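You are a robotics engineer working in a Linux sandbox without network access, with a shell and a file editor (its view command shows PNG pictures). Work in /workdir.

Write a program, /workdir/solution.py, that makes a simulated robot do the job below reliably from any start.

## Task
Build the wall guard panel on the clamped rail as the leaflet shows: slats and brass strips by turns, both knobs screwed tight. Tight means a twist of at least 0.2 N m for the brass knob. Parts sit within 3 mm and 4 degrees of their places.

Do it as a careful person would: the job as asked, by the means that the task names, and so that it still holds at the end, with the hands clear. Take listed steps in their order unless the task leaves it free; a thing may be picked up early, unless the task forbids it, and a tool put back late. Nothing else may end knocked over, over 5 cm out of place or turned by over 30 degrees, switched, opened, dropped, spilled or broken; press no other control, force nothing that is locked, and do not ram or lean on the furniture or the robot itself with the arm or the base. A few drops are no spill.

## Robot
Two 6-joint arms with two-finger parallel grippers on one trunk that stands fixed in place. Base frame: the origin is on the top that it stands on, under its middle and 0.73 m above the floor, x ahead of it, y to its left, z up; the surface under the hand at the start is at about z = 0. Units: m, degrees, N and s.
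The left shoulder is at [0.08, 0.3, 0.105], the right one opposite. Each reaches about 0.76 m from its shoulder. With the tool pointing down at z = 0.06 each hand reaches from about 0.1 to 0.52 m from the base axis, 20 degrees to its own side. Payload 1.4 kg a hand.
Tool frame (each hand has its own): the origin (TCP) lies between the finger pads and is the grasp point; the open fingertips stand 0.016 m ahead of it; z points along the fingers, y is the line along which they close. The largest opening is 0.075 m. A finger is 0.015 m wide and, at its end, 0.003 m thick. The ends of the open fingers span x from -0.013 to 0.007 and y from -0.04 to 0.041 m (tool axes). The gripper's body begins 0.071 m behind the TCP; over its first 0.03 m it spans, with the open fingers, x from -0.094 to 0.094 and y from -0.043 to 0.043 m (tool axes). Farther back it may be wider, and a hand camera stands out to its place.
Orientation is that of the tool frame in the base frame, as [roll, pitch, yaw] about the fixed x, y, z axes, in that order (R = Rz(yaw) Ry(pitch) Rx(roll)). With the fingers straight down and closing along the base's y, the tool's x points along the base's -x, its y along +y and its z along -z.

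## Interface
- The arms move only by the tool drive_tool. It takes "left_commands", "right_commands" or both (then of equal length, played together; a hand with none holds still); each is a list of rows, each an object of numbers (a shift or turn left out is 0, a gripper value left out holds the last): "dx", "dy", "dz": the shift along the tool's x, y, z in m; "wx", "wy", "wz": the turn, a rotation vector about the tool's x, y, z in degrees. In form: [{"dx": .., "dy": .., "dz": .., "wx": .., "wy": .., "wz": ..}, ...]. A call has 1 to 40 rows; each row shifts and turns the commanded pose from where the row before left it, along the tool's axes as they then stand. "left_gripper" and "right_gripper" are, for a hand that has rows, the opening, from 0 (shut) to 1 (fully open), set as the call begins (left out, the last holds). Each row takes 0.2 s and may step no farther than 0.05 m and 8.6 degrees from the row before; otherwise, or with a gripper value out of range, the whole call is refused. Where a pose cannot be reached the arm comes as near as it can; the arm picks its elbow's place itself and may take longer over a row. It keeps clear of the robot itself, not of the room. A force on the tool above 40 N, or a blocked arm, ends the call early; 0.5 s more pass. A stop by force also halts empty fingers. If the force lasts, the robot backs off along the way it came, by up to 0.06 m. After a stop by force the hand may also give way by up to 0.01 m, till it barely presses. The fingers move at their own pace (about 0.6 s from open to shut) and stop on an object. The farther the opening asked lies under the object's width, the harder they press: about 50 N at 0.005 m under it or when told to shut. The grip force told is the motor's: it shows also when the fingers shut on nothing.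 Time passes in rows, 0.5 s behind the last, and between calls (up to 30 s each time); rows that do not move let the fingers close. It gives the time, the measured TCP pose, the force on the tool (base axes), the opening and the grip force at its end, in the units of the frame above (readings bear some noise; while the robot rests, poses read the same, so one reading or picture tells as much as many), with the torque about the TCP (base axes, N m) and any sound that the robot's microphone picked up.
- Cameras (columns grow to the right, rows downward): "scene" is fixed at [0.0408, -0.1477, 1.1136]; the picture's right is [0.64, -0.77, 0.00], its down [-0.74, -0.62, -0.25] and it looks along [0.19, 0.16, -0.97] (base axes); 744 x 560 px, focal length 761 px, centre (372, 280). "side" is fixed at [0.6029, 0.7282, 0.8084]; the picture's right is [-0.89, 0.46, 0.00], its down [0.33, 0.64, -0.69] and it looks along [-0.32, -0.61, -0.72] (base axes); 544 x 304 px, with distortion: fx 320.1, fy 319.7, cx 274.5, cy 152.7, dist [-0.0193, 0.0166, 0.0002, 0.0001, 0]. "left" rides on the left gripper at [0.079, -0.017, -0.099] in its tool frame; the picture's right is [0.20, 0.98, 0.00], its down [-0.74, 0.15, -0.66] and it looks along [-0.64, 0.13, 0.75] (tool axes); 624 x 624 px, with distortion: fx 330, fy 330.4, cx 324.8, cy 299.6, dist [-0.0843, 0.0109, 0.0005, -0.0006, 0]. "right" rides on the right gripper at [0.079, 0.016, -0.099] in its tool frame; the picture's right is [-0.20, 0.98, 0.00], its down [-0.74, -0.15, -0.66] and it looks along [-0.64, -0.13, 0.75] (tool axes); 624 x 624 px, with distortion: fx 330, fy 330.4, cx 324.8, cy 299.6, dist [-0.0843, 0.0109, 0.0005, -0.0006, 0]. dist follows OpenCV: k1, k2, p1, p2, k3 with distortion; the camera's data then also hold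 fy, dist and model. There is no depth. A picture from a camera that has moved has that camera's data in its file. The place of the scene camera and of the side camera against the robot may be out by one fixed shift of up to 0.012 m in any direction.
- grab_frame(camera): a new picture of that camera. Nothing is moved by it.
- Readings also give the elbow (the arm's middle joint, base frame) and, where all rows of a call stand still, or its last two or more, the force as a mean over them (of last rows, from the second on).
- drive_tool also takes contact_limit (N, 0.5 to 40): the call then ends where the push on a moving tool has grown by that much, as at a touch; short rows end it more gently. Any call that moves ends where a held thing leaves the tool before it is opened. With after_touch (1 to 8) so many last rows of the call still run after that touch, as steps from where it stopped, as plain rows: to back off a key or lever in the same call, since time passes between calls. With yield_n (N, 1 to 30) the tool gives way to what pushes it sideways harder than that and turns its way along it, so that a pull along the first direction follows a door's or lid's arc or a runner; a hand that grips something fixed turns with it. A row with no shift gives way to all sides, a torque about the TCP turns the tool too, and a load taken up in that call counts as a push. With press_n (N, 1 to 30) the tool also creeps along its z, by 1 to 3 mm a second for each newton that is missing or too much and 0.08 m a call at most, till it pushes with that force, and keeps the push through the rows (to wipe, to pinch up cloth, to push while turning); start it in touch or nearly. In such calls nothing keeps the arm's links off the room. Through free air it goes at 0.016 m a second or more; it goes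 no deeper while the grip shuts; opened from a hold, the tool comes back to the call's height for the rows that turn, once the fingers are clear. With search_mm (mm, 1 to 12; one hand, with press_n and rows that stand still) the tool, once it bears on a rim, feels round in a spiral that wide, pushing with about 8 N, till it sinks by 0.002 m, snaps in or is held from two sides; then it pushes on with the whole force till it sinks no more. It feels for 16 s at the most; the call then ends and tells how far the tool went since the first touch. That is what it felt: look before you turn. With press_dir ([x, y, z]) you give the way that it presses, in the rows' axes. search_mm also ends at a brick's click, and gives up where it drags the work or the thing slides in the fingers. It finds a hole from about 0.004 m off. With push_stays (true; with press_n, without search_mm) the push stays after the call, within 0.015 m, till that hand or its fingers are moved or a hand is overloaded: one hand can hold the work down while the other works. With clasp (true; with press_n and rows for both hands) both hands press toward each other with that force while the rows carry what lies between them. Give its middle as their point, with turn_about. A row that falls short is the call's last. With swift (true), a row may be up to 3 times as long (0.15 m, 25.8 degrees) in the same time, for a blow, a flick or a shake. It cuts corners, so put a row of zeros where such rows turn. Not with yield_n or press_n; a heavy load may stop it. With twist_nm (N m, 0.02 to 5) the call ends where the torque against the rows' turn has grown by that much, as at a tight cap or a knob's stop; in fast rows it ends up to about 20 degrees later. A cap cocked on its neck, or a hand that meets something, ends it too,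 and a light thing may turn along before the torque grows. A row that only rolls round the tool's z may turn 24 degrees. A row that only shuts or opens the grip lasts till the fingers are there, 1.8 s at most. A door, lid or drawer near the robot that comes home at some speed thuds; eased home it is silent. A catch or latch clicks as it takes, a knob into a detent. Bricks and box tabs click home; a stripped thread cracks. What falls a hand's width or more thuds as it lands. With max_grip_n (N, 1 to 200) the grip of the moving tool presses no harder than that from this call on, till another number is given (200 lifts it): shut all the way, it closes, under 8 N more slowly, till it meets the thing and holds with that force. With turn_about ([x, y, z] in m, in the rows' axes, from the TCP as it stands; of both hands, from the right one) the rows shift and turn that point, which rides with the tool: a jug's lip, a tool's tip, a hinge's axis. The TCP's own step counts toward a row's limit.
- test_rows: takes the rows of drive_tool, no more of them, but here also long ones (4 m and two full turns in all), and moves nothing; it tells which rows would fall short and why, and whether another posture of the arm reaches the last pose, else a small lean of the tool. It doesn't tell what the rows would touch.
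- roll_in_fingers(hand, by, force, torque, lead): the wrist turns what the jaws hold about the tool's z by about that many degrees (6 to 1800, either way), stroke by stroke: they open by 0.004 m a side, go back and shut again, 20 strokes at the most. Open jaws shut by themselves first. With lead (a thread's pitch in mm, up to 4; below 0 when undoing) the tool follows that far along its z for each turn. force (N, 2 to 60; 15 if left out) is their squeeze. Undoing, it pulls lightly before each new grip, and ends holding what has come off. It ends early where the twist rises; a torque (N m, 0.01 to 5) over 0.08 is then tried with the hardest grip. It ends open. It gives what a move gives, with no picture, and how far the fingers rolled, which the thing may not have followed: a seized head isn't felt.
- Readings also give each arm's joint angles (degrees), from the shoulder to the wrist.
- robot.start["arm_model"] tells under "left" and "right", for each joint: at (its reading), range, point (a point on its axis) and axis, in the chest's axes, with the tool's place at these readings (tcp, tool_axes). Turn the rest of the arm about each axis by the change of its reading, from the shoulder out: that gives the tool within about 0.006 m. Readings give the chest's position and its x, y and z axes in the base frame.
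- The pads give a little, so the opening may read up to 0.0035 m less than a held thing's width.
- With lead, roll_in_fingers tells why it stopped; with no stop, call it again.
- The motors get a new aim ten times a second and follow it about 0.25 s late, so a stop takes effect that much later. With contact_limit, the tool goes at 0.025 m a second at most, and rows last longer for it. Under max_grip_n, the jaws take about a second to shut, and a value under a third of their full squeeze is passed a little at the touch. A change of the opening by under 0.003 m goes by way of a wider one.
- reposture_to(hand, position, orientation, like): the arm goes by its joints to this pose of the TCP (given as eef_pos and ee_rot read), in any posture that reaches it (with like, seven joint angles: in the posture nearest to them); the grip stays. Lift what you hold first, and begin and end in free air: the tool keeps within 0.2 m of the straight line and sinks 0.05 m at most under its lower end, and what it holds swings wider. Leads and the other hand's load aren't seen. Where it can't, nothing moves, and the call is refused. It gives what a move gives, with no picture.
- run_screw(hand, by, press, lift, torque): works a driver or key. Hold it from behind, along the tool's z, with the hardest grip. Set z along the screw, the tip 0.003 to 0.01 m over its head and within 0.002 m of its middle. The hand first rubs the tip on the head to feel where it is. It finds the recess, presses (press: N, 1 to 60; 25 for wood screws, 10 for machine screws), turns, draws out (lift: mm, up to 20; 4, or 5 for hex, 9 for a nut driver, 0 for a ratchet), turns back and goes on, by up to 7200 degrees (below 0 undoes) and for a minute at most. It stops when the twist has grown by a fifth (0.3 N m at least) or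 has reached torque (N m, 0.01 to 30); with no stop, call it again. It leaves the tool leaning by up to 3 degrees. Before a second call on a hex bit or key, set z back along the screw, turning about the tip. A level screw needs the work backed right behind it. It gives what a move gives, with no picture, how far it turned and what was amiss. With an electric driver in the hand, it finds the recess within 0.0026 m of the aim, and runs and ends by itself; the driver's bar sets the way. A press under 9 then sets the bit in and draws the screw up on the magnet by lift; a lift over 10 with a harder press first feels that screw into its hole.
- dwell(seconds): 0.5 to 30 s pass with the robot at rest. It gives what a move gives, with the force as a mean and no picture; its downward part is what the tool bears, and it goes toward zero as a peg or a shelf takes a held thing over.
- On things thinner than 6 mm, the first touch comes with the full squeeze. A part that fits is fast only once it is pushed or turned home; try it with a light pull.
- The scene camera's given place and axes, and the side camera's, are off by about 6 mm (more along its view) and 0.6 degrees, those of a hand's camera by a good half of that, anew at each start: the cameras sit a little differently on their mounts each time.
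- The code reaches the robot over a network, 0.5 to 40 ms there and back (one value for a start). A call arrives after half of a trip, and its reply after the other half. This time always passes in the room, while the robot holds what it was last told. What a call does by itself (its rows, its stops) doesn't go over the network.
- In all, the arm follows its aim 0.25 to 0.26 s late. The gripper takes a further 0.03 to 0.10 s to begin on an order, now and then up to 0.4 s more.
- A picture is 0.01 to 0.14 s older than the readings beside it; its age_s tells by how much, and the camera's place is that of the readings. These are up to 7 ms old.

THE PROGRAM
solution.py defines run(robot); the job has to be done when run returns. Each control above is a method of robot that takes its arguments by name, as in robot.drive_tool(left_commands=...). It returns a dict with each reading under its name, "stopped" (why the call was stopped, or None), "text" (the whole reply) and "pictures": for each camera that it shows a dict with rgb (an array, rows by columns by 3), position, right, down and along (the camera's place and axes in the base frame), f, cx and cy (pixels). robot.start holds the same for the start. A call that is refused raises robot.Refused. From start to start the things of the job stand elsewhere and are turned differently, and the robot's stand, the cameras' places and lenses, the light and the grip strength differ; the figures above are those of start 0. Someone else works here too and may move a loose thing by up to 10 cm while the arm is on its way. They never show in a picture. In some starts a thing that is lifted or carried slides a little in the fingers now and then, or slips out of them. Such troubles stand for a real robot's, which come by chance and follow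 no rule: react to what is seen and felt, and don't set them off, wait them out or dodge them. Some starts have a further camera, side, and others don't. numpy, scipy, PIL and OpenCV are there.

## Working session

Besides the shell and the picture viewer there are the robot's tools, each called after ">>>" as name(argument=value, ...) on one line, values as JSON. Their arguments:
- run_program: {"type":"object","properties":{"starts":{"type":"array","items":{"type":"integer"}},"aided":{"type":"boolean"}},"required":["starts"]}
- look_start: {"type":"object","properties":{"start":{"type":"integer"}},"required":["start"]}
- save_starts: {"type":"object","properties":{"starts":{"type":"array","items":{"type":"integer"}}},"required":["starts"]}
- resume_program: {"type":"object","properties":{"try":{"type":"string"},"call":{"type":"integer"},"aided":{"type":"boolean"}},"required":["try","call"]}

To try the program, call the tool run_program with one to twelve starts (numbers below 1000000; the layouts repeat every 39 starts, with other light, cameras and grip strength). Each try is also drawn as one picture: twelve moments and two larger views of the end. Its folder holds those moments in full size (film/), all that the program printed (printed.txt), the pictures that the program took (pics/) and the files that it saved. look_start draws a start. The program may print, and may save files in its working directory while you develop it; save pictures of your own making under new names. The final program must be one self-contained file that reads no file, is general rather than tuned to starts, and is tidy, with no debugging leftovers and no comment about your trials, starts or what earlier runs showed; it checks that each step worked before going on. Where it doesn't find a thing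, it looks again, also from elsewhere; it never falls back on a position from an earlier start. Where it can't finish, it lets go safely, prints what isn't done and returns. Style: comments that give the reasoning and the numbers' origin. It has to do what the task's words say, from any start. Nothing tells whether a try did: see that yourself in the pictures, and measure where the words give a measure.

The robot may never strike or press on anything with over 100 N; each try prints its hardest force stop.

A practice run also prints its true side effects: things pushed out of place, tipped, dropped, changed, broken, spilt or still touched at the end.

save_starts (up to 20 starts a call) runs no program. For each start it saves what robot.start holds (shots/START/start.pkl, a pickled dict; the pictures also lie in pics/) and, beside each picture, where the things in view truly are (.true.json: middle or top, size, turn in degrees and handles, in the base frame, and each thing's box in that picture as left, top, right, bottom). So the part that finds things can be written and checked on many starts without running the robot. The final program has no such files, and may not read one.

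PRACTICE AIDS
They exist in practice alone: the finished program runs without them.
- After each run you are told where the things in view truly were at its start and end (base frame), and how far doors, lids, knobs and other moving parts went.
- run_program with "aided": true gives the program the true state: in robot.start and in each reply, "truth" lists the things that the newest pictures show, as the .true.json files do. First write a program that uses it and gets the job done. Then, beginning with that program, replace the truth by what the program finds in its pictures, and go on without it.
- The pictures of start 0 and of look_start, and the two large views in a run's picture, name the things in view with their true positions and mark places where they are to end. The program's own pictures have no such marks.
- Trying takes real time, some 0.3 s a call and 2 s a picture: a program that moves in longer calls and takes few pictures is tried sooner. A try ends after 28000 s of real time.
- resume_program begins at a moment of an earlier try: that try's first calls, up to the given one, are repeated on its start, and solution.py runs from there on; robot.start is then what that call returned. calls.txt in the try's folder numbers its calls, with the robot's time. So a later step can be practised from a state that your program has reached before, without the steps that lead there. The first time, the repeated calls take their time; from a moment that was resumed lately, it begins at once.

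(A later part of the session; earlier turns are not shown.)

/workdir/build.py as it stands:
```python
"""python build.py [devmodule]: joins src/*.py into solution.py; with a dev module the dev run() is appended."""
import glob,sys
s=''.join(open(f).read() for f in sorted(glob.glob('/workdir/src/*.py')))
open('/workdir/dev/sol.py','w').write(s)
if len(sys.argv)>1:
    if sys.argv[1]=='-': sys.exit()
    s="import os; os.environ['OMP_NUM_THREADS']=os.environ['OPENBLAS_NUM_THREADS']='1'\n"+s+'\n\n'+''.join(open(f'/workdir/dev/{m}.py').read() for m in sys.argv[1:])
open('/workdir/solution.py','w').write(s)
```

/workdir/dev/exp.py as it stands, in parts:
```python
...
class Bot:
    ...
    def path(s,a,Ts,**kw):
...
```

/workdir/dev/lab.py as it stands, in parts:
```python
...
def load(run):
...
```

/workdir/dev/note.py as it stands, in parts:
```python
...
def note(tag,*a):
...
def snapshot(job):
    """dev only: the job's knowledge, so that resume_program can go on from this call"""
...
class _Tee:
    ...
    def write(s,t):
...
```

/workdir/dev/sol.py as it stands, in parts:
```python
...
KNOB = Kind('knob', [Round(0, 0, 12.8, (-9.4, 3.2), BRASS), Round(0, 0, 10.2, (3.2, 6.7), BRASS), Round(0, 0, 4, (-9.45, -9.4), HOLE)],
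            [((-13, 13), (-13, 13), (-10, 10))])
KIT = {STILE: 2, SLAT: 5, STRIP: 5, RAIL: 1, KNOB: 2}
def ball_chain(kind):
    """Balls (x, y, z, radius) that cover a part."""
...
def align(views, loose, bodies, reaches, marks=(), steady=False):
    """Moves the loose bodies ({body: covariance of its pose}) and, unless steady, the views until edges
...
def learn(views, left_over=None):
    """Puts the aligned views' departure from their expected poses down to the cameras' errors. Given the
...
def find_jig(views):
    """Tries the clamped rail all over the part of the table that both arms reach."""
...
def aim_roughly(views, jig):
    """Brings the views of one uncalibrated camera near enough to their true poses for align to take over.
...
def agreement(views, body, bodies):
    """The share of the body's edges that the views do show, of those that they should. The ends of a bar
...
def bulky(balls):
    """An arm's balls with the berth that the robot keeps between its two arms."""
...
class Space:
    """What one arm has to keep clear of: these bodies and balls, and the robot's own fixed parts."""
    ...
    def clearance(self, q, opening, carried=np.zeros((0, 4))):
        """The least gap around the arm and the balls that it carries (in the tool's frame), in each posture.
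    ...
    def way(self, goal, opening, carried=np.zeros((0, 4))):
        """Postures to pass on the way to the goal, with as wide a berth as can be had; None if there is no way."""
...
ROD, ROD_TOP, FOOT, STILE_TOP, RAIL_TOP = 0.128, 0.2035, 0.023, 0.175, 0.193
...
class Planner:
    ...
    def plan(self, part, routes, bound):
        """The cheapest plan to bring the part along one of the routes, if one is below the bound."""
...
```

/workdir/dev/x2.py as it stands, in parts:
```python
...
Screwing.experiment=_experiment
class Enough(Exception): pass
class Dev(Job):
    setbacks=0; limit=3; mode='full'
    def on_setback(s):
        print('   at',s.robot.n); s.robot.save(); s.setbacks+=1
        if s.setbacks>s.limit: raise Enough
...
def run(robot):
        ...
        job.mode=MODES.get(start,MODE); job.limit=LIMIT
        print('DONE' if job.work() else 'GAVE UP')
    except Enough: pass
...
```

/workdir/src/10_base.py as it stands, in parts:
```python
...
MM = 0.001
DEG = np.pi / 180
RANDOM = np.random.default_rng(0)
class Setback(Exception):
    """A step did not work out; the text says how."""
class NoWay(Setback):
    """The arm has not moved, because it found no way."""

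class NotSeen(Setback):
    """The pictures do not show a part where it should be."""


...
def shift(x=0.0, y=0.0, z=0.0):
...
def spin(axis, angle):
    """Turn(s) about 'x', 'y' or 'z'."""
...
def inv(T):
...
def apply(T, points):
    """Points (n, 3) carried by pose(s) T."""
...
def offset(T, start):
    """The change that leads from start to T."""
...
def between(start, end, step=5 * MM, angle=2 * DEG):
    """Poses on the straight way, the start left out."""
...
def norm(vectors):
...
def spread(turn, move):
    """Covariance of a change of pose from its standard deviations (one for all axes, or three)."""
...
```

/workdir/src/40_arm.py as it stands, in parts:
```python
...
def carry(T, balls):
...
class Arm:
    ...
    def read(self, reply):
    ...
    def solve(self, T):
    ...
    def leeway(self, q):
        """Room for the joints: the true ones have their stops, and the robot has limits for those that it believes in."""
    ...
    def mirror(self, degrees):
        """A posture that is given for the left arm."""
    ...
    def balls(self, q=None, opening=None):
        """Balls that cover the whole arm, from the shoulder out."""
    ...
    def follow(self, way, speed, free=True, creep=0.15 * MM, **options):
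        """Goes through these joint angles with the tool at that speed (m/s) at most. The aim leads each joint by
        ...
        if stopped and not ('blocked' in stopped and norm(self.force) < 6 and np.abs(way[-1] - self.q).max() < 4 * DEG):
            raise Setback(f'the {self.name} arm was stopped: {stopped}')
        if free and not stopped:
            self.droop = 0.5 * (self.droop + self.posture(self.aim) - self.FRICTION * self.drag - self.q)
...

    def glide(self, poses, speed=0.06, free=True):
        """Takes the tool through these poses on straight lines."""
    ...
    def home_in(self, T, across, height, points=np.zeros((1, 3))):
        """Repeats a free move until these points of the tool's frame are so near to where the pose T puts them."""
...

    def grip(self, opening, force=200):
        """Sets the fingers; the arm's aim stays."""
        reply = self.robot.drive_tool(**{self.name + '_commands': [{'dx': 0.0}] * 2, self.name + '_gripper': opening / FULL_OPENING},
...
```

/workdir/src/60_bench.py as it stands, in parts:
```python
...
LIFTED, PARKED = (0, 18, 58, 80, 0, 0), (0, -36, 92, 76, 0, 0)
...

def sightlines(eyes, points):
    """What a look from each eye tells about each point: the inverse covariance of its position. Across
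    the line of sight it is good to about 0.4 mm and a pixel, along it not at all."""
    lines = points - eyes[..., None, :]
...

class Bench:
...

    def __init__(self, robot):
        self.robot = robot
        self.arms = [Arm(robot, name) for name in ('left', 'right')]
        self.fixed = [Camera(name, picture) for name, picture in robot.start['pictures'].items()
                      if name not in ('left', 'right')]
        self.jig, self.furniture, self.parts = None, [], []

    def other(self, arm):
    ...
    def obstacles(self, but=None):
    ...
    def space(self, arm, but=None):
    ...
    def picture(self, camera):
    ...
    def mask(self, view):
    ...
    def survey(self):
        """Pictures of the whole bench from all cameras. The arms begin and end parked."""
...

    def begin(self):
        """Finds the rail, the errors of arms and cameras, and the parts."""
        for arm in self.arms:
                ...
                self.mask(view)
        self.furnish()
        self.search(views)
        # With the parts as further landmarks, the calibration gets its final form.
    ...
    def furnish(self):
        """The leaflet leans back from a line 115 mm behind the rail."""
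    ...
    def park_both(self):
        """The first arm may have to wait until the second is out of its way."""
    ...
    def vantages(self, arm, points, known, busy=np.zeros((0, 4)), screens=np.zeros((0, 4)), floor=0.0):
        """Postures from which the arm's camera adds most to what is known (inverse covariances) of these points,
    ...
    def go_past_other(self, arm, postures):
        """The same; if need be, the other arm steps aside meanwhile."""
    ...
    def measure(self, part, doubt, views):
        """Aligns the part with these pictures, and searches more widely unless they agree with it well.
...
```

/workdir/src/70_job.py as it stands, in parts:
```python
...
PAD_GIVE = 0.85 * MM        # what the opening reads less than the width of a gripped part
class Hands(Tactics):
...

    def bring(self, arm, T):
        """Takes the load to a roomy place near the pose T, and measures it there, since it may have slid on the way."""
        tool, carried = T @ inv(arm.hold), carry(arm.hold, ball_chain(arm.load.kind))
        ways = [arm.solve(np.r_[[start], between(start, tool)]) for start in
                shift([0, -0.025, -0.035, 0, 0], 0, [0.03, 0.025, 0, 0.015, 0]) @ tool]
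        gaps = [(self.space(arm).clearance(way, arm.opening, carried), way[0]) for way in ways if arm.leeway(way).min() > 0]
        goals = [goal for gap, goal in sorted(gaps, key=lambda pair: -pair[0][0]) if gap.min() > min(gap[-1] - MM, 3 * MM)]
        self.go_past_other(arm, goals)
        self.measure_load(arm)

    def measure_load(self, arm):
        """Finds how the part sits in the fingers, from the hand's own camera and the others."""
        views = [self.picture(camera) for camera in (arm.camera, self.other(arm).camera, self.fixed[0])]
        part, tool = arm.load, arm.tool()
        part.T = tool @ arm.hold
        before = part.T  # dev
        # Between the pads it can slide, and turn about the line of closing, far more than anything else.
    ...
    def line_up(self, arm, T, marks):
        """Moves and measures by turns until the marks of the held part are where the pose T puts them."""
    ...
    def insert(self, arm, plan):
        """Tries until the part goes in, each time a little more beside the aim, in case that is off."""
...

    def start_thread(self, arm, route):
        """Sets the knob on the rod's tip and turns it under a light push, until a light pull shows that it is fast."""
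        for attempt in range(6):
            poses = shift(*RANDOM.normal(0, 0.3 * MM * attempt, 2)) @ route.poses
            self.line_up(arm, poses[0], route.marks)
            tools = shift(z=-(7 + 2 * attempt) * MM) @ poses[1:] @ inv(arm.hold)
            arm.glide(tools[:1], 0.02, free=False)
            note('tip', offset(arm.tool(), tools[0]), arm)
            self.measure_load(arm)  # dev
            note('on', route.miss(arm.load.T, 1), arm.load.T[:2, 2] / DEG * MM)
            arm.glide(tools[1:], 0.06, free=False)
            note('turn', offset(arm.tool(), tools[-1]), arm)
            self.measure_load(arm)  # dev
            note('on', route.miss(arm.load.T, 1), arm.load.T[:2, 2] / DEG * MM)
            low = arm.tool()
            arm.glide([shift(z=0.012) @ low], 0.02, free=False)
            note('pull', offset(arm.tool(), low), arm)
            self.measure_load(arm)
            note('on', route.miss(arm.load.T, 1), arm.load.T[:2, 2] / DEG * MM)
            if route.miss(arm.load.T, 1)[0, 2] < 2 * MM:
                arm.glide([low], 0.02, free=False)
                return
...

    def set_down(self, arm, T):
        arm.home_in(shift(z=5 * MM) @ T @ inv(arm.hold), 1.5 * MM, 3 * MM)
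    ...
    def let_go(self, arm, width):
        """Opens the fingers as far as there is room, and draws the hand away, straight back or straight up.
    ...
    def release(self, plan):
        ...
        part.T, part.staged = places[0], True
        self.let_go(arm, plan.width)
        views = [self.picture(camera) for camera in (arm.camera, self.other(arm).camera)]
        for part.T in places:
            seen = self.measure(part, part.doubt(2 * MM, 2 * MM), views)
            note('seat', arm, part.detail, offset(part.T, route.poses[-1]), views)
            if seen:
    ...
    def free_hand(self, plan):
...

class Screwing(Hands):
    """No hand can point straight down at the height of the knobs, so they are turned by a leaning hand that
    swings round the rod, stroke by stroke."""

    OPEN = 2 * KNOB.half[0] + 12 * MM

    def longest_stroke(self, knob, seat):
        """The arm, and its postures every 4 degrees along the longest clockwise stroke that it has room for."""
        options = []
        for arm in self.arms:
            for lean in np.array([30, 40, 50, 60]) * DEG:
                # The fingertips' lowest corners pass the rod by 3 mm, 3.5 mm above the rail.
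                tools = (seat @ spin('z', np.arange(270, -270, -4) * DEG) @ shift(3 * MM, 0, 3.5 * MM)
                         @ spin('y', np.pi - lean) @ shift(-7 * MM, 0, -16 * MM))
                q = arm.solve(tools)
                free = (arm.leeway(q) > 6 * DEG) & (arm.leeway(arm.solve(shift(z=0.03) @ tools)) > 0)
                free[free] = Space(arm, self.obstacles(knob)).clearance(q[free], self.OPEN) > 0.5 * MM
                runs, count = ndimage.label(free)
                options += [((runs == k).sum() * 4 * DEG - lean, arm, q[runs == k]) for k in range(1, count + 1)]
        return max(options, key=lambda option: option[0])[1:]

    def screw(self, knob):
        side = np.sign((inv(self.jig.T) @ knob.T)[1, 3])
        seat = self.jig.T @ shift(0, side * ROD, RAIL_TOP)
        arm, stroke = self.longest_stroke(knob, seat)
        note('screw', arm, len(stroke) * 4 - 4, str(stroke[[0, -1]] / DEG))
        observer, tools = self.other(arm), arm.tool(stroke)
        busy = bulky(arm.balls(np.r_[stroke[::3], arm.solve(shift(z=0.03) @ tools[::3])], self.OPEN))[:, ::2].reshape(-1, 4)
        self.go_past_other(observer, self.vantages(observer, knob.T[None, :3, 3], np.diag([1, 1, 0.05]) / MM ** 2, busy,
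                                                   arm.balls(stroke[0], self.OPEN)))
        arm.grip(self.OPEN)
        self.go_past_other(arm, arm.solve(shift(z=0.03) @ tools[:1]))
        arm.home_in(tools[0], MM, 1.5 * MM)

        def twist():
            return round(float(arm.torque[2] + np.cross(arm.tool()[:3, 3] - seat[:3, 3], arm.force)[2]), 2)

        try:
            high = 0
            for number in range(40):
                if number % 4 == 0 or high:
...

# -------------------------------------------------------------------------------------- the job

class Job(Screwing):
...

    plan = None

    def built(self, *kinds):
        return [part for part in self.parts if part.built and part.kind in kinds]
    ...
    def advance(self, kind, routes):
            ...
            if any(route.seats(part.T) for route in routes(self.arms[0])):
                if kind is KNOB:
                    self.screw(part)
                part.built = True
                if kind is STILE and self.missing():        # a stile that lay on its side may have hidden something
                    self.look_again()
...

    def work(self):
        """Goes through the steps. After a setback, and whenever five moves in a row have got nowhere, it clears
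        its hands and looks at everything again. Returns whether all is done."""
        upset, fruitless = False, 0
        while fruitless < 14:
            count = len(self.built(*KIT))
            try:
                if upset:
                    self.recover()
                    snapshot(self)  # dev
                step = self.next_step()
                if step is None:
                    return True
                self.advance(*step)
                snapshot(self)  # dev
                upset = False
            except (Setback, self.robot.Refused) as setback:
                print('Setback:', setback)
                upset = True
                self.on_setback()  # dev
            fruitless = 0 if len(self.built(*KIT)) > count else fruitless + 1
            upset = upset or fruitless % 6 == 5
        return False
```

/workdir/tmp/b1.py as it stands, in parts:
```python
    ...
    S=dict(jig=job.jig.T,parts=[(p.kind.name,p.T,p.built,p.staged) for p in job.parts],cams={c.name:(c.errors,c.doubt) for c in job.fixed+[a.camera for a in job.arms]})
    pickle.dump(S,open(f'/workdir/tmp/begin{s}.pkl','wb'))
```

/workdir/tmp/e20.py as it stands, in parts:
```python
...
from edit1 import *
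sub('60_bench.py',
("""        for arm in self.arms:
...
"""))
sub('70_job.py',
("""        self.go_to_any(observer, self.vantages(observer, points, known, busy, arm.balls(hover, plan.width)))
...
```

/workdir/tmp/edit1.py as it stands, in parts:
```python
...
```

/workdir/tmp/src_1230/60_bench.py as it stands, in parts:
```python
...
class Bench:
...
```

```bash
cd /workdir && grep -n "def find_jig" -B2 -A48 src/30_vision.py; grep -n "^def \|^class \|    def " src/20_shapes.py src/30_vision.py
```

```text
261-
262-
263:def find_jig(views):
264-    """Tries the clamped rail all over the part of the table that both arms reach."""
265-    jig = Body(JIG, shift(0.38, -0.04))
266-    edges = [Edges(view, [jig], [jig], spacing=8) for view in views]
267-    places = grid(np.arange(0.25, 0.52, 0.006), np.arange(-0.26, 0.22, 0.006), np.array([-4, 0, 4]) * DEG)
268-    poses = shift(places[:, 0], places[:, 1]) @ spin('z', places[:, 2])
269-    scores = np.concatenate([sum(e.likeness(some @ inv(jig.T), 3) for e in edges) for some in np.array_split(poses, 10)])
270-    jig.T = poses[scores.argmax()]
271-    return jig
272-
273-
274-def aim_roughly(views, jig):
275-    """Brings the views of one uncalibrated camera near enough to their true poses for align to take over.
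276-    All of them share the same few errors, so a chance match in one of them does not win."""
277-    edges = [Edges(view, [jig], [jig], spacing=10) for view in views]
278-    doubt = views[0].camera.doubt.copy()
279-    doubt[3:5, 3:5] += np.eye(2) * (10 * MM) ** 2        # the rail's place is as yet only roughly known
280-
281-    def score(errors, blur):
282-        return sum(e.likeness(e.view.T @ inv(nudge(e.view.expected, errors @ e.view.slopes.T)), blur) for e in edges)
283-
284-    errors = climb(score, doubt, np.geomspace(9, 2.5, 12))
285-    for view in views:
286-        view.T = nudge(view.expected, view.slopes @ errors)
src/20_shapes.py:10:class Hull:
src/20_shapes.py:13:    def __init__(self, corners, material):
src/20_shapes.py:21:    def hit(self, origin, rays):
src/20_shapes.py:30:    def outline(self, origin):
src/20_shapes.py:34:def block(x, y, z, material):
src/20_shapes.py:38:class Round:
src/20_shapes.py:41:    def __init__(self, x, y, radius, z, material):
src/20_shapes.py:49:    def around(self, angles, scale=1.0):
src/20_shapes.py:54:    def hit(self, origin, rays):
src/20_shapes.py:66:    def outline(self, origin):
src/20_shapes.py:75:class Kind:
src/20_shapes.py:78:    def __init__(self, name, pieces, boxes=None):
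src/20_shapes.py:86:    def distance(self, points, box):
src/20_shapes.py:94:class Body:
src/20_shapes.py:97:    def __init__(self, kind, T):
src/20_shapes.py:101:    def distance(self, points):
src/20_shapes.py:105:    def doubt(self, sway, move):
src/20_shapes.py:114:def stile_pieces():
src/20_shapes.py:122:def jig_kind():
src/20_shapes.py:128:        def across(near, far):
src/20_shapes.py:146:def bar(name, length, width, height, material, *holes):
src/20_shapes.py:152:def furniture(name, *boxes):
src/20_shapes.py:156:def column(name, *tiers):
src/20_shapes.py:179:def ball_chain(kind):
src/30_vision.py:5:def camera_pose(picture):
src/30_vision.py:10:class Camera:
src/30_vision.py:13:    def __init__(self, name, picture):
src/30_vision.py:18:    def scatter(self, slopes):
src/30_vision.py:22:    def locate(self, given, errors):
src/30_vision.py:27:class View:
src/30_vision.py:30:    def __init__(self, camera, picture, robot_balls=None):
src/30_vision.py:40:    def predict(self):
src/30_vision.py:47:    def hide(self, balls):
src/30_vision.py:62:    def pixel(self, points):
src/30_vision.py:70:    def shows(self, points):
src/30_vision.py:79:def cast(view, bodies, xy):
src/30_vision.py:86:    def passing(among, corners):
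src/30_vision.py:107:class Edges:
src/30_vision.py:110:    def __init__(self, view, wanted, bodies, spacing=4):
src/30_vision.py:148:    def slopes(self, origin):
src/30_vision.py:152:    def likeness(self, moves, blur):
src/30_vision.py:164:    def strength(self, reach):
src/30_vision.py:182:    def candidates(self, reach):
src/30_vision.py:196:def views_doubt(views):
src/30_vision.py:203:def align(views, loose, bodies, reaches, marks=(), steady=False):
src/30_vision.py:237:def learn(views, left_over=None):
src/30_vision.py:253:def climb(score, doubt, blurs, count=600):
src/30_vision.py:263:def find_jig(views):
src/30_vision.py:274:def aim_roughly(views, jig):
src/30_vision.py:281:    def score(errors, blur):
```

```bash
cd /workdir && cp -r src src_020 && cat > tmp/e21.py <<'EOF'
import sys; sys.path.insert(0,'/workdir/tmp')
from edit1 import *
sub('10_base.py',
('''class NotSeen(Setback):
''','''class Slipped(Setback):
    """The fingers have lost their hold."""


class NotSeen(Setback):
'''))
sub('40_arm.py',
('''            raise Setback(f'the {self.name} arm was stopped: {stopped}')
''','''            raise (Slipped if 'left the tool' in stopped else Setback)(f'the {self.name} arm: {stopped}')
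'''),
('''    def grip(self, opening, force=200):
''','''    def twist(self, point):
        """The torque on the resting hand about the vertical through this point, counterclockwise from above."""
        self.read(self.robot.dwell(seconds=1))
        return self.torque[2] + np.cross(self.tool()[:3, 3] - point, self.force)[2]

    def grip(self, opening, force=200):
'''))
cut('70_job.py','    def bring(self, arm, T):','    def measure_load(self, arm):','''    def bring(self, arm, T):
        """Takes the load to a roomy place near the pose T and measures it there. If it has slid on the way,
        it is somewhere else than planned, and has to go on around things once more."""
        for _ in range(3):
            hold = arm.hold
            tool, carried = T @ inv(hold), carry(hold, ball_chain(arm.load.kind))
            ways = [arm.solve(np.r_[[start], between(start, tool)]) for start in
                    shift([0, -0.025, -0.035, 0, 0], 0, [0.03, 0.025, 0, 0.015, 0]) @ tool]
            gaps = [(self.space(arm).clearance(way, arm.opening, carried), way[0]) for way in ways if arm.leeway(way).min() > 0]
            gaps.sort(key=lambda pair: -pair[0][0])
            self.go_past_other(arm, [goal for gap, goal in gaps if gap.min() > min(gap[-1] - MM, 3 * MM)])
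            self.measure_load(arm)
            if norm(apply(arm.hold, arm.load.kind.corners) - apply(hold, arm.load.kind.corners)).max() < 0.012:
                return

''')
cut('70_job.py','    def start_thread(self, arm, route):','    def set_down(self, arm, T):','''    def start_thread(self, arm, route):
        """Sets the knob on the rod's tip and turns it under a light push, until a light pull shows that it is
        fast. The soft wrist makes 1 to 3 N of the push, and 6 N of the pull."""
        for attempt in range(6):
            poses = shift(*RANDOM.normal(0, 0.3 * MM * attempt, 2)) @ route.poses
            self.line_up(arm, poses[0], route.marks)
            tools = shift(z=-(7 + 2 * attempt) * MM) @ poses[1:] @ inv(arm.hold)
            arm.glide(tools[:1], 0.02, free=False)
            note('tip', offset(arm.tool(), tools[0]), arm)
            arm.glide(tools[1:], 0.06, free=False)
            note('turn', offset(arm.tool(), tools[-1]), arm)
            low = arm.tool()
            arm.glide([shift(z=0.012) @ low], 0.02, free=False)
            note('pull', offset(arm.tool(), low), arm)
            if arm.tool()[2, 3] - low[2, 3] < 6 * MM:
                arm.glide([low], 0.02, free=False)
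                return
            arm.glide([shift(z=0.012) @ poses[0] @ inv(arm.hold)])
        raise Setback('the knob does not take the thread')

''')
sub('70_job.py',
('''        self.let_go(arm, plan.width)
        views = [self.picture(camera) for camera in (arm.camera, self.other(arm).camera)]
''','''        self.let_go(arm, plan.width)
        if isinstance(route, KnobRoute):        # the pull has shown where that is
            return
        views = [self.picture(camera) for camera in (arm.camera, self.other(arm).camera)]
'''))
cut('70_job.py','class Screwing(Hands):','# -------------------------------------------------------------------------------------- the job','''class Screwing(Hands):
    """No hand can point straight down at the height of the knobs, so they are turned by a leaning hand that
    swings round the rod, stroke by stroke."""

    OPEN = 2 * KNOB.half[0] + 12 * MM
    PITCH, STEP = 1.25 * MM, 4 * DEG
    # 0.2 N m is asked for, and the reading holds about 0.04 of the wrist's own friction. The pads slip at about
    # 0.1 N m under a grip of 12 N, and at 0.5 under the hardest one, so they cannot strip the thread.
    LIGHT_GRIP, TIGHT, ENOUGH = 12, 0.38, 0.3

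    def longest_stroke(self, knob, seat):
        """The arm, and its postures step by step along the longest clockwise stroke that it has room for."""
        options = []
        for arm in self.arms:
            for lean in np.array([30, 40, 50, 60]) * DEG:
                # The fingertips' lowest corners pass the rod by 3 mm, 3.5 mm above the rail.
                tools = (seat @ spin('z', np.arange(270 * DEG, -270 * DEG, -self.STEP)) @ shift(3 * MM, 0, 3.5 * MM)
                         @ spin('y', np.pi - lean) @ shift(-7 * MM, 0, -16 * MM))
                q = arm.solve(tools)
                free = (arm.leeway(q) > 6 * DEG) & (arm.leeway(arm.solve(shift(z=0.03) @ tools)) > 0)
                free[free] = Space(arm, self.obstacles(knob)).clearance(q[free], self.OPEN) > 0.5 * MM
                runs, count = ndimage.label(free)
                options += [((runs == k).sum() * self.STEP - lean, arm, q[runs == k]) for k in range(1, count + 1)]
        if not any(len(stroke) > 8 for _, _, stroke in options):
            raise NoWay('no hand has room to turn the knob')
        return max(options, key=lambda option: option[0])[1:]

    def swing_back(self, arm, stroke):
        arm.grip(self.OPEN)
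        arm.follow(stroke[norm(stroke - arm.q).argmin()::-1], 0.2, creep=4 * MM)

    def run_down(self, arm, stroke, distance):
        """Quick strokes with a light grip, enough to take the knob so far down its thread."""
        for _ in range(round(distance / self.PITCH * 2 * np.pi / (self.STEP * (len(stroke) - 1)))):
            arm.grip(0, self.LIGHT_GRIP)
            with suppress(Slipped):
                arm.follow(stroke[1:], 0.2, free=False, creep=4 * MM)
            self.swing_back(arm, stroke)

    def tighten(self, arm, stroke, seat):
        """One stroke with the hardest grip, a step at a time until the knob is tight. Returns the highest twist."""
        arm.grip(0)
        highest = 0
        for posture in stroke[1:]:
            with suppress(Slipped):
                arm.follow([posture], 0.02, free=False)
            highest = max(highest, arm.twist(seat[:3, 3]))
            note('tight', str(round(highest, 2)), arm)
            if highest > self.TIGHT:
                break
        self.swing_back(arm, stroke)
        return highest

    def screw(self, knob):
        """Screws down a knob that is on its thread, until it is felt to be tight and seen to be on the rail."""
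        seat = self.jig.T @ shift(0, np.sign((inv(self.jig.T) @ knob.T)[1, 3]) * ROD, RAIL_TOP)
        arm, stroke = self.longest_stroke(knob, seat)
        observer, tools = self.other(arm), arm.tool(stroke)
        busy = bulky(arm.balls(np.r_[stroke[::3], arm.solve(shift(z=0.03) @ tools[::3])], self.OPEN))[:, ::2].reshape(-1, 4)
        self.go_past_other(observer, self.vantages(observer, knob.T[None, :3, 3], np.diag([1, 1, 0.05]) / MM ** 2, busy))
        arm.grip(self.OPEN)
        self.go_past_other(arm, arm.solve(shift(z=0.03) @ tools[:1]))
        down, twists = seat @ shift(z=KNOB.half[2]), [0]
        note('screw', arm, len(stroke) * 4 - 4, knob.T[:3, 3] - down[:3, 3])
        try:
            arm.home_in(tools[0], MM, 1.5 * MM)
            self.run_down(arm, stroke, knob.T[2, 3] - down[2, 3] - 2 * MM)
            # A weak grip may slip just short of the aim; then a second stroke has to confirm the first.
            while twists[-1] < self.TIGHT and min(twists[-2:]) < self.ENOUGH:
                if len(twists) > 6:
                    raise Setback('the knob does not get tight')
                if len(twists) > 1 and twists[-1] < 0.2:
                    self.run_down(arm, stroke, MM)
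                twists.append(self.tighten(arm, stroke, seat))
        finally:
            self.let_go(arm, 2 * KNOB.half[0])
        knob.T = down
        views = [self.picture(camera) for camera in (arm.camera, observer.camera)]
        self.measure(knob, spread(0.5 * DEG, [0.5 * MM, 0.5 * MM, 3 * MM]), views)
        note('knob', knob.detail, knob.T[:3, 3] - down[:3, 3], views)
        if knob.T[2, 3] > down[2, 3] + 5 * MM:      # halfway to where it starts
            raise Setback('the knob is stuck above the rail')
        knob.T = down
        print(f'The {arm.name} hand has tightened a knob to {twists[-1]:.2f} N m.')


''')
sub('70_job.py',
('''                if kind is KNOB:
                    self.screw(part)
''','''                if kind is KNOB:
                    for knob in [part] + self.built(KNOB):      # pulling one end of the rail down may ease the other
                        self.screw(knob)
'''))
cut('70_job.py','    def work(self):',None,'''    def work(self):
        """Goes through the steps. After a setback, and whenever five moves in a row have got nowhere, it clears
        its hands and looks at everything again."""
        upset, fruitless = False, 0
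        while fruitless < 14 and (step := self.next_step()):
            count = len(self.built(*KIT))
            try:
                if upset:
                    self.recover()
                    snapshot(self)  # dev
                self.advance(*step)
                snapshot(self)  # dev
                upset = False
            except self.troubles as trouble:
                print('Setback:', trouble)
                upset = True
                self.on_setback(trouble)  # dev
            fruitless = 0 if len(self.built(*KIT)) > count else fruitless + 1
            upset = upset or fruitless % 6 == 5

    def finish(self):
        """Leaves the hands empty and clear, and tells what is left to do."""
        for arm in self.arms:
            with suppress(*self.troubles):
                if arm.load:
                    self.free_hand(self.plan)
            with suppress(*self.troubles):
                if arm.load:
                    self.let_go(arm, arm.opening + PAD_GIVE)
        with suppress(*self.troubles):
            if self.jig:
                self.park_both()
        left = [f'{count - len(self.built(kind))} x {kind.name}' for kind, count in KIT.items() if len(self.built(kind)) < count]
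        print('Not done: ' + ', '.join(left) if left else 'The panel is built, and both knobs are tight.')


def run(robot):
    job = Job(robot)
    try:
        job.begin()
        job.work()
    except job.troubles as trouble:
        print('Setback:', trouble)
    job.finish()
''')
sub('70_job.py',('''    plan = None

''','''    def __init__(self, robot):
        super().__init__(robot)
        self.plan = None
        # A fit or a search with nothing to go on fails inside numpy, and is met like any other setback.
        self.troubles = Setback, robot.Refused, ValueError, IndexError

'''))
cut('60_bench.py','    def begin(self):','        self.furnish()\n','''    def find_rail(self):
        """Surveys the bench until the clamped rail is found. Returns the views, aligned with it. The fixed
        cameras are the best known ones at first; only if they mislead do the hands' pictures get a say."""
        for count in (len(self.fixed), None, None):
            views = self.survey()
            jig = find_jig(views[:count])
            for camera in self.fixed + [arm.camera for arm in self.arms]:
                aim_roughly([view for view in views if view.camera is camera], jig)
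            align(views, {jig: ON_TABLE}, [jig], (10, 6))
            note('rail', float(agreement(views, jig, [jig])), jig.detail)
            if agreement(views, jig, [jig]) > 0.45:
                self.jig = jig
                return views
        raise Setback('the clamped rail is not found')

    def begin(self):
        """Finds the rail, the errors of arms and cameras, and the parts."""
        for arm in self.arms:
            with suppress(Setback):
                arm.follow([arm.mirror(LIFTED), arm.mirror(PARKED)], 0.2)
        views, jig = self.find_rail(), self.jig
        for reaches in ((), (5, 3)):
            if reaches:
                align(views, {jig: ON_TABLE}, [jig], reaches)
            learn(views)
            for view in views:
                self.mask(view)
''')
sub('60_bench.py',('''        for reaches in ((), (5, 3)):
            if reaches:
                align(views, {jig: ON_TABLE}, [jig], reaches)
            learn(views)
            for view in views:
                self.mask(view)
''','''        self.calibrate(views)
        align(views, {jig: ON_TABLE}, [jig], (5, 3))
        self.calibrate(views)
'''),('''    def begin(self):
''','''    def calibrate(self, views):
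        """Learns from aligned views; that also tells better where the arms are in them."""
        learn(views)
        for view in views:
            self.mask(view)

    def begin(self):
'''),('''

def sightlines(''','''ON_TABLE = spread([1e-5, 1e-5, 3 * DEG], [0.02, 0.02, 1e-5])      # doubt about the clamped rail's pose


def sightlines('''))
s=open('/workdir/dev/x2.py').read()
s=s[s.index('class Enough'):].replace("def on_setback(s):\n        print('   at',s.robot.n);","def on_setback(s,t):\n        if not isinstance(t,Setback): import traceback; print(traceback.format_exc())\n        print('   at',s.robot.n);").replace("print('DONE' if job.work() else 'GAVE UP')","job.work(); job.finish()")
open('/workdir/dev/x2.py','w').write(s)
EOF
python tmp/e21.py && python build.py - && cat tmp/b1.py && sed -n 20,30p src/60_bench.py && grep -n "def begin" -A22 src/60_bench.py
```

```text
"""offline begin() on a recorded survey"""
import sys; sys.path.insert(0,'/workdir/dev')
from lab import *
np.set_printoptions(precision=1,suppress=True,linewidth=220)
sol.note=lambda *a:None
def replay(run,first=1,count=26,job=None):
    log=load(run)
    class R:
        start=dict(log[0][2]); Refused=ValueError
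    if job is None:
        R.start['pictures']={c:rgb(p) for c,p in R.start['pictures'].items()}; job=Job(R)
        for a in job.arms: a.follow=lambda *a,**k:None
    def survey():
        V=[]; cams={c.name:c for c in job.fixed+[a.camera for a in job.arms]}
        for i,(n,kw,r) in enumerate(log):
            if 'left_eef_pos' in r:
                for a in job.arms: a.read(r)
            for c,p in r.get('pictures',{}).items():
                if i>=first and len(V)<count-2+len(job.fixed):
                    R.grab_frame=staticmethod(lambda camera:{'pictures':{c:rgb(p)}}); job.robot=R; V.append(job.picture(cams[c]))
        return V
    job.survey=survey; job.look_closer=lambda spots:[]
    return job
if __name__=='__main__':
  for s in map(int,sys.argv[1:]):
    t0=time.process_time(); job=replay(f'007_start{s}',count=24); V=[]; sv=job.survey
    job.survey=lambda:(V.extend(sv()),V)[1]; job.begin()
    res=np.array([offset(v.T,v.expected) for v in V[2:]]); G=shift(*FX[s])@inv(job.jig.T); B=tbodies(s); err=[]
    for p in job.parts:
        d=[(G@p.T)[:3,3]-b.T[:3,3] for b in B if b.kind is p.kind]
        if d and min(map(norm,d))<.01: err.append(min(d,key=norm))
    print(s,len(job.parts),'gauge',offset(job.jig.T,shift(*FX[s]))[2:5]/[DEG,MM,MM],'res',np.sqrt((res**2).mean(0))/[DEG,DEG,DEG,MM,MM,MM]*[10,10,10,1,1,1],'parts',np.abs(err).max(0)/MM,'knobs',[(((G@p.T)[2,3]*1000).round(1).item(),round(np.arccos(p.T[2,2])/DEG)) for p in job.loose(KNOB)],[(p.all[:2],max(p.all[2:])) for p in job.loose(KNOB)],f't{time.process_time()-t0:.0f}')

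    S=dict(jig=job.jig.T,parts=[(p.kind.name,p.T,p.built,p.staged) for p in job.parts],cams={c.name:(c.errors,c.doubt) for c in job.fixed+[a.camera for a in job.arms]})
    pickle.dump(S,open(f'/workdir/tmp/begin{s}.pkl','wb'))
    return (np.eye(3) - unit(lines)[..., None] * unit(lines)[..., None, :]) / error[..., None, None] ** 2


class Bench:
    """The robot and what it knows of the things before it."""

    def __init__(self, robot):
        self.robot = robot
        self.arms = [Arm(robot, name) for name in ('left', 'right')]
        self.fixed = [Camera(name, picture) for name, picture in robot.start['pictures'].items()
                      if name not in ('left', 'right')]
105:    def begin(self):
106-        """Finds the rail, the errors of arms and cameras, and the parts."""
107-        for arm in self.arms:
108-            with suppress(Setback):
109-                arm.follow([arm.mirror(LIFTED), arm.mirror(PARKED)], 0.2)
110-        views, jig = self.find_rail(), self.jig
111-        self.calibrate(views)
112-        align(views, {jig: ON_TABLE}, [jig], (5, 3))
113-        self.calibrate(views)
114-        self.furnish()
115-        self.search(views)
116-        # With the parts as further landmarks, the calibration gets its final form.
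117-        for reaches in ((5, 3), (3,)):
118-            left_over = align(views, {part: part.doubt(2 * MM, 2 * MM) for part in self.parts}, self.visible(), reaches, [jig])
119-            learn(views, left_over if len(reaches) == 1 else None)
120-
121-    def furnish(self):
122-        """The leaflet leans back from a line 115 mm behind the rail."""
123-        T = self.jig.T
124-        self.furniture = [Body(TABLE, T), Body(ROOM, T), Body(LEAFLET, T @ shift(0.115) @ spin('y', 35 * DEG))]
125-
126-    def placed(self, views):
127-        """The views, aligned with all that is known."""
```

```bash
cd /workdir && python - <<'EOF'
import sys; sys.path.insert(0,'/workdir/tmp')
from edit1 import *
sub('60_bench.py',('''        views, jig = self.find_rail(), self.jig
''','''        views = self.find_rail()
        jig = self.jig
'''))
EOF
python build.py - && sed -i "s/^sol.note=lambda \*a:None/sol.note=lambda t,*a:print(t,*a) if t=='rail' else None/" tmp/b1.py && ls runs | grep 007_ | tr '\n' ' ' && (python tmp/b1.py 3 7 21 > tmp/o1.txt & python tmp/b1.py 17 24 38 > tmp/o2.txt; wait; cut -c1-200 tmp/o1.txt tmp/o2.txt)
```

```text
007_start17 007_start19 007_start20 007_start21 007_start24 007_start25 007_start3 007_start33 007_start36 007_start38 007_start4 007_start7 rail 0.8347964661482238 0.83/16861 e0.88/3954
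3 15 gauge [-0.  -0.1  0.6] res [0.3 0.4 1.1 0.4 0.4 0.2] parts [1.1 1.2 1.7] knobs [(16.0, 4), (9.3, 5)] [([0.99, 0.96], 0.84), ([0.99, 0.96], 0.9)] t44
rail 0.8149671989942366 0.81/16703 e0.83/3869
7 15 gauge [-0.4 -3.1  0.1] res [1.6 1.8 2.6 0.9 0.6 0.6] parts [0.4 1.7 1.3] knobs [(16.6, 3), (16.6, 3)] [([0.91, 0.87], 0.82), ([0.92, 0.82], 0.83)] t40
rail 0.8147956102184362 0.81/15976 e0.91/3661
21 14 gauge [ 0.1  2.  -1.6] res [0.4 0.5 1.3 0.4 0.4 0.2] parts [0.7 1.9 1.3] knobs [(16.4, 2)] [([1.03, 0.96], 0.88)] t51
rail 0.8450749082725899 0.85/16010 e0.91/3628
17 15 gauge [-0.1  1.1  0.2] res [0.4 0.4 1.1 0.2 0.4 0.2] parts [0.8 1.8 1.5] knobs [(9.7, 3), (9.5, 7)] [([1.02, 1.02], 0.92), ([0.95, 0.96], 0.92)] t37
rail 0.8339618974849126 0.83/15256 e0.90/3683
24 15 gauge [-0.1 -0.1 -0.3] res [0.3 0.4 1.1 0.4 0.5 0.2] parts [0.8 1.4 1. ] knobs [(10.0, 3), (10.0, 3)] [([1.02, 0.94], 0.89), ([1.0, 0.9], 0.85)] t51
rail 0.829113138784985 0.83/16539 e0.89/3854
38 15 gauge [-0.1 -0.4  0.4] res [0.5 0.5 1.2 0.3 0.4 0.2] parts [0.6 1.2 1. ] knobs [(16.1, 2), (9.2, 8)] [([1.0, 0.94], 0.87), ([1.02, 0.95], 0.93)] t42
```

```bash
cd /workdir && sed -i 's/agreement(views, jig, \[jig\]) > 0.45:/agreement(views, jig, [jig]) > 0.6:/' src/60_bench.py && sed -i 's/^MODES=.*/MODES={}; MODE="full"; LIMIT=4/' dev/x2.py && python build.py rec note x2 && python -c "
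import ast;ast.parse(open('solution.py').read())" && sed -n 1,30p dev/x2.py
```

```text
class Enough(Exception): pass
class Dev(Job):
    setbacks=0; limit=3; mode='full'
    def on_setback(s,t):
        if not isinstance(t,Setback): import traceback; print(traceback.format_exc())
        print('   at',s.robot.n); s.robot.save(); s.setbacks+=1
        if s.setbacks>s.limit: raise Enough
    def next_step(s):
        s.robot.save(); step=Job.next_step(s)
        if step and s.mode=='bars' and step[0] is KNOB: return None
        if step and s.mode=='short' and step[0] is SLAT:
            if not s.built(RAIL): return RAIL,lambda arm:rail_routes(s.jig,arm.side)
            if not s.built(KNOB): return KNOB,lambda arm:knob_routes(s.jig,1)+knob_routes(s.jig,-1)
            return None
        return step
def run(robot):
    global JOB
    import sys,resource
    sys.stdout=_Tee()
    robot=Recorder(robot); start=int(os.getcwd().split('start')[-1].split('_')[0])
    try:
        if robot.now>0: job=restore(robot,RESUME)
        else:
            JOB=job=Dev(robot); job.begin(); snapshot(job)
        job.mode=MODES.get(start,MODE); job.limit=LIMIT
        job.work(); job.finish()
    except Enough: pass
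    finally: robot.save(); print('END',robot.n,robot.now,robot.npic,round(_tm.process_time()),resource.getrusage(0).ru_maxrss//1000,'MB'); sys.stdout=sys.stdout.out
MODES={}; MODE="full"; LIMIT=4
RESUME='/workdir/runs/018_start19/snap130.pkl'
```

>>> run_program(starts=[46,56,63,48])

```text
start 46: the program ran to its end; ended at 1062 s after 466 calls; force stops 0; side effects: panel nut0 is still touched; picture: runs/022_start46/film.png
truly, at the start (base frame, m): grooved stile middle [0.221, 0.19, 0.076], turned -151.0 degrees; grooved stile middle [0.474, -0.083, 0.032], turned 73.0 degrees; teak slat middle [0.43, 0.381, 0.005], turned 166.0 degrees; brass strip middle [0.429, -0.196, 0.006], turned -5.0 degrees; teak slat middle [0.405, 0.302, 0.015], turned 0.0 degrees; brass strip middle [0.405, -0.258, 0.012], turned 0.0 degrees; teak slat middle [0.405, 0.265, 0.015], turned 0.0 degrees; brass strip middle [0.405, -0.295, 0.012], turned 0.0 degrees; teak slat middle [0.401, 0.158, 0.009], turned -4.0 degrees; brass strip middle [0.478, -0.412, 0.006], turned 2.0 degrees; teak slat middle [0.405, 0.191, 0.015], turned 0.0 degrees; brass strip middle [0.415, -0.358, 0.012], turned 7.0 degrees; top rail middle [0.144, -0.009, 0.009], turned -115.0 degrees; brass knob middle [0.306, 0.0, 0.016], turned 91.0 degrees; brass knob middle [0.31, -0.045, 0.016], turned 90.0 degrees; plate nut middle [0.345, 0.465, 0.01], turned 90.0 degrees
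truly, at the end (base frame, m): grooved stile middle [0.425, -0.14, 0.1], turned 90.0 degrees; grooved stile middle [0.425, 0.11, 0.1], turned -90.0 degrees; teak slat middle [0.43, 0.381, 0.005], turned 166.0 degrees; brass strip middle [0.265, 0.033, 0.006], turned 91.0 degrees; teak slat middle [0.425, -0.016, 0.063], turned -90.0 degrees; brass strip middle [0.425, -0.015, 0.048], turned 90.0 degrees; teak slat middle [0.425, -0.015, 0.033], turned -90.0 degrees; brass strip middle [0.405, -0.295, 0.012], turned 0.0 degrees; teak slat middle [0.401, 0.158, 0.009], turned -4.0 degrees; brass strip middle [0.478, -0.412, 0.006], turned 2.0 degrees; teak slat middle [0.405, 0.191, 0.015], turned 0.0 degrees; brass strip middle [0.415, -0.358, 0.012], turned 7.0 degrees; top rail middle [0.174, -0.072, 0.009], turned -68.0 degrees; brass knob middle [0.232, -0.045, 0.156], turned 130.0 degrees; brass knob middle [0.257, 0.252, 0.01], turned 87.0 degrees; leaflet middle [0.657, -0.013, 0.133], turned -91.0 degrees
   STOP 56 stopped in row 15 (right hand): the arm was blocked; the commanded pose is now the measured one
Setback: the brass strip is not where it was
   at 221
   ! left hand out of reach, approached as far as the arm can row 4 (row 4: the arm would meet the other arm; short by 0.009 m and 2.0 degrees)
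Setback: the left arm: the robot keeps it off its own body
   at 457
   ! left hand out of reach, approached as far as the arm can row 2 (row 2: the arm would meet the other arm; short by 0.004 m and 0.0 degrees)
Setback: the left arm: the robot keeps it off its own body
   at 460
   ! left hand out of reach, approached as far as the arm can row 2 (row 2: the arm would meet the other arm; short by 0.004 m and 0.0 degrees)
Setback: the left arm: the robot keeps it off its own body
   at 463
   ! left hand out of reach, approached as far as the arm can row 2 (row 2: the arm would meet the other arm; short by 0.005 m and 0.0 degrees)
Setback: the left arm: the robot keeps it off its own body
   at 466
END 466 1061.6 139 245 376 MB

start 56: the program ran to its end; ended at 1914 s after 973 calls; force stops 1, the hardest at 41 N; side effects: panel slat4 is still touched; picture: runs/022_start56/film.png
truly, at the start (base frame, m): grooved stile middle [0.47, -0.071, 0.076], turned 167.0 degrees; grooved stile middle [0.493, -0.493, 0.076], turned -84.0 degrees; teak slat middle [0.57, 0.359, 0.009], turned 0.0 degrees; brass strip middle [0.386, -0.227, 0.005], turned -10.0 degrees; teak slat middle [0.313, 0.271, 0.015], turned -1.0 degrees; brass strip middle [0.405, -0.308, 0.012], turned 0.0 degrees; teak slat middle [0.405, 0.215, 0.015], turned 0.0 degrees; brass strip middle [0.405, -0.345, 0.012], turned 0.0 degrees; teak slat middle [0.405, 0.178, 0.015], turned 0.0 degrees; brass strip middle [0.405, -0.382, 0.012], turned 0.0 degrees; teak slat middle [0.405, 0.141, 0.015], turned 0.0 degrees; brass strip middle [0.428, -0.426, 0.01], turned 8.0 degrees; top rail middle [0.221, -0.067, 0.009], turned -85.0 degrees; brass knob middle [0.371, 0.067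, 0.01], turned 74.0 degrees; brass knob middle [0.362, -0.102, 0.01], turned 114.0 degrees; plate nut middle [0.425, 0.415, 0.01], turned 90.0 degrees
truly, at the end (base frame, m): grooved stile middle [0.425, 0.06, 0.1], turned -90.0 degrees; grooved stile middle [0.425, -0.189, 0.1], turned 90.0 degrees; teak slat middle [0.425, -0.065, 0.123], turned -90.0 degrees; brass strip middle [0.425, -0.065, 0.048], turned 90.0 degrees; teak slat middle [0.425, -0.064, 0.033], turned -90.0 degrees; brass strip middle [0.425, -0.065, 0.078], turned -90.0 degrees; teak slat middle [0.425, -0.065, 0.093], turned -90.0 degrees; brass strip middle [0.425, -0.065, 0.108], turned 90.0 degrees; teak slat middle [0.425, -0.064, 0.063], turned -90.0 degrees; brass strip middle [0.425, -0.064, 0.138], turned 90.0 degrees; teak slat middle [0.249, 0.158, 0.075], turned 82.0 degrees; brass strip middle [0.428, -0.426, 0.01], turned 8.0 degrees; top rail middle [0.221, -0.067, 0.009], turned -85.0 degrees; brass knob middle [0.371, 0.067, 0.01], turned 74.0 degrees; brass knob middle [0.362, -0.102, 0.01], turned 114.0 degrees; plate nut middle [0.345, 0.415, 0.01], turned 90.0 degrees
   STOP 244 stopped in row 8 (left hand): the held thing left the tool; the commanded pose is now the measured one
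Setback: the left arm: stopped in row 8 (left hand): the held thing left the tool; the commanded pose is now the measured one
   at 244
Setback: the slat is not where it was
   at 365
Setback: something holds the right arm back
   at 478
   STOP 882 stopped in row 5 (left hand): the force on the tool passed its limit at 41 N (the readings are from after the stop); the commanded pose is now the measured one
Setback: the left arm: stopped in row 5 (left hand): the force on the tool passed its limit at 41 N (the readings are from after the stop); the commanded pose is now the measured one
   at 882
Setback: the slat is not seen in the fingers
   at 973
END 973 1914.2 347 370 345 MB

start 63: the program ran to its end; ended at 2667 s after 1311 calls; force stops 0; side effects: none; picture: runs/022_start63/film.png
truly, at the start (base frame, m): grooved stile middle [0.053, 0.075, 0.076], turned 56.0 degrees; grooved stile middle [0.395, 0.04, 0.076], turned -18.0 degrees; teak slat middle [0.392, 0.422, 0.009], turned -5.0 degrees; brass strip middle [0.305, -0.171, 0.012], turned 0.0 degrees; teak slat middle [0.314, 0.36, 0.015], turned -7.0 degrees; brass strip middle [0.305, -0.208, 0.012], turned 0.0 degrees; teak slat middle [0.305, 0.315, 0.015], turned 0.0 degrees; brass strip middle [0.305, -0.245, 0.012], turned 0.0 degrees; teak slat middle [0.302, 0.279, 0.015], turned 0.0 degrees; brass strip middle [0.305, -0.283, 0.012], turned 0.0 degrees; teak slat middle [0.324, 0.203, 0.005], turned -5.0 degrees; brass strip middle [0.281, -0.366, 0.006], turned 163.0 degrees; top rail middle [0.144, -0.019, 0.009], turned -88.0 degrees; brass knob middle [0.271, 0.081, 0.01], turned 10.0 degrees; brass knob middle [0.26, -0.072, 0.01], turned -7.0 degrees;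 plate nut middle [0.325, 0.515, 0.01], turned 90.0 degrees
truly, at the end (base frame, m): grooved stile middle [0.325, 0.16, 0.1], turned -91.0 degrees; grooved stile middle [0.325, -0.089, 0.1], turned 90.0 degrees; teak slat middle [0.325, 0.036, 0.123], turned -90.0 degrees; brass strip middle [0.325, 0.036, 0.048], turned 90.0 degrees; teak slat middle [0.325, 0.036, 0.093], turned -90.0 degrees; brass strip middle [0.325, 0.036, 0.108], turned 90.0 degrees; teak slat middle [0.325, 0.035, 0.063], turned -90.0 degrees; brass strip middle [0.325, 0.035, 0.138], turned -90.0 degrees; teak slat middle [0.325, 0.035, 0.033], turned -90.0 degrees; brass strip middle [0.325, 0.036, 0.078], turned 90.0 degrees; teak slat middle [0.325, 0.036, 0.153], turned -90.0 degrees; brass strip middle [0.325, 0.035, 0.168], turned -90.0 degrees; top rail middle [0.324, 0.034, 0.184], turned -90.0 degrees; brass knob middle [0.325, -0.093, 0.203], turned 73.0 degrees; brass knob middle [0.325, 0.163, 0.203], turned -34.0 degrees; plate nut middle [0.245, 0.515, 0.01], turned 90.0 degrees
Setback: the brass strip is not where it was
   at 322
Setback: the brass strip is not where it was
   at 472
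Setback: the brass strip is not where it was
   at 656
Setback: the brass strip is not seen where it was put
   at 748
   STOP 1115 stopped in row 8 (left hand): the held thing left the tool; the commanded pose is now the measured one
   STOP 1123 stopped in row 14 (left hand): the held thing left the tool; the commanded pose is now the measured one
The left hand has tightened a knob to 0.50 N m.
   STOP 1255 stopped in row 14 (right hand): the held thing left the tool; the commanded pose is now the measured one
   STOP 1263 stopped in row 13 (right hand): the held thing left the tool; the commanded pose is now the measured one
The right hand has tightened a knob to 0.42 N m.
The left hand has tightened a knob to 0.40 N m.
The panel is built, and both knobs are tight.
END 1311 2666.8 373 309 317 MB

start 48: the program ran to its end; ended at 2087 s after 1069 calls; force stops 0; side effects: none; picture: runs/022_start48/film.png
truly, at the start (base frame, m): grooved stile middle [0.438, -0.077, 0.076], turned -174.0 degrees; grooved stile middle [0.44, 0.181, 0.076], turned -9.0 degrees; teak slat middle [0.36, 0.432, 0.009], turned 0.0 degrees; brass strip middle [0.357, -0.143, 0.006], turned 2.0 degrees; teak slat middle [0.378, 0.39, 0.015], turned 0.0 degrees; brass strip middle [0.355, -0.208, 0.012], turned 0.0 degrees; teak slat middle [0.355, 0.315, 0.015], turned 0.0 degrees; brass strip middle [0.355, -0.245, 0.012], turned 0.0 degrees; teak slat middle [0.355, 0.278, 0.015], turned 0.0 degrees; brass strip middle [0.451, -0.368, 0.006], turned 172.0 degrees; teak slat middle [0.355, 0.241, 0.015], turned 0.0 degrees; brass strip middle [0.355, -0.319, 0.012], turned 0.0 degrees; top rail middle [0.196, 0.003, 0.009], turned -91.0 degrees; brass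 knob middle [0.315, 0.01, 0.01], turned 19.0 degrees; brass knob middle [0.254, -0.014, 0.016], turned -105.0 degrees; plate nut middle [0.375, 0.515, 0.01], turned 90.0 degrees
truly, at the end (base frame, m): grooved stile middle [0.375, 0.16, 0.1], turned -90.0 degrees; grooved stile middle [0.375, -0.09, 0.1], turned 90.0 degrees; teak slat middle [0.375, 0.035, 0.153], turned -90.0 degrees; brass strip middle [0.375, 0.036, 0.138], turned 90.0 degrees; teak slat middle [0.375, 0.036, 0.093], turned -90.0 degrees; brass strip middle [0.375, 0.036, 0.048], turned 90.0 degrees; teak slat middle [0.375, 0.035, 0.123], turned -90.0 degrees; brass strip middle [0.375, 0.035, 0.078], turned 90.0 degrees; teak slat middle [0.375, 0.036, 0.063], turned -90.0 degrees; brass strip middle [0.375, 0.036, 0.168], turned -90.0 degrees; teak slat middle [0.375, 0.035, 0.033], turned -90.0 degrees; brass strip middle [0.375, 0.036, 0.108], turned 90.0 degrees; top rail middle [0.376, 0.035, 0.184], turned -90.0 degrees; brass knob middle [0.375, 0.163, 0.203], turned -22.0 degrees; brass knob middle [0.375, -0.093, 0.203], turned -29.0 degrees; plate nut middle [0.295, 0.515, 0.01], turned 90.0 degrees
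Setback: something holds the right arm back
   at 601
The right hand has tightened a knob to 0.41 N m.
   STOP 1013 stopped in row 17 (left hand): the held thing left the tool; the commanded pose is now the measured one
The left hand has tightened a knob to 0.40 N m.
The right hand has tightened a knob to 0.45 N m.
The panel is built, and both knobs are tight.
END 1069 2087.3 280 175 346 MB
```

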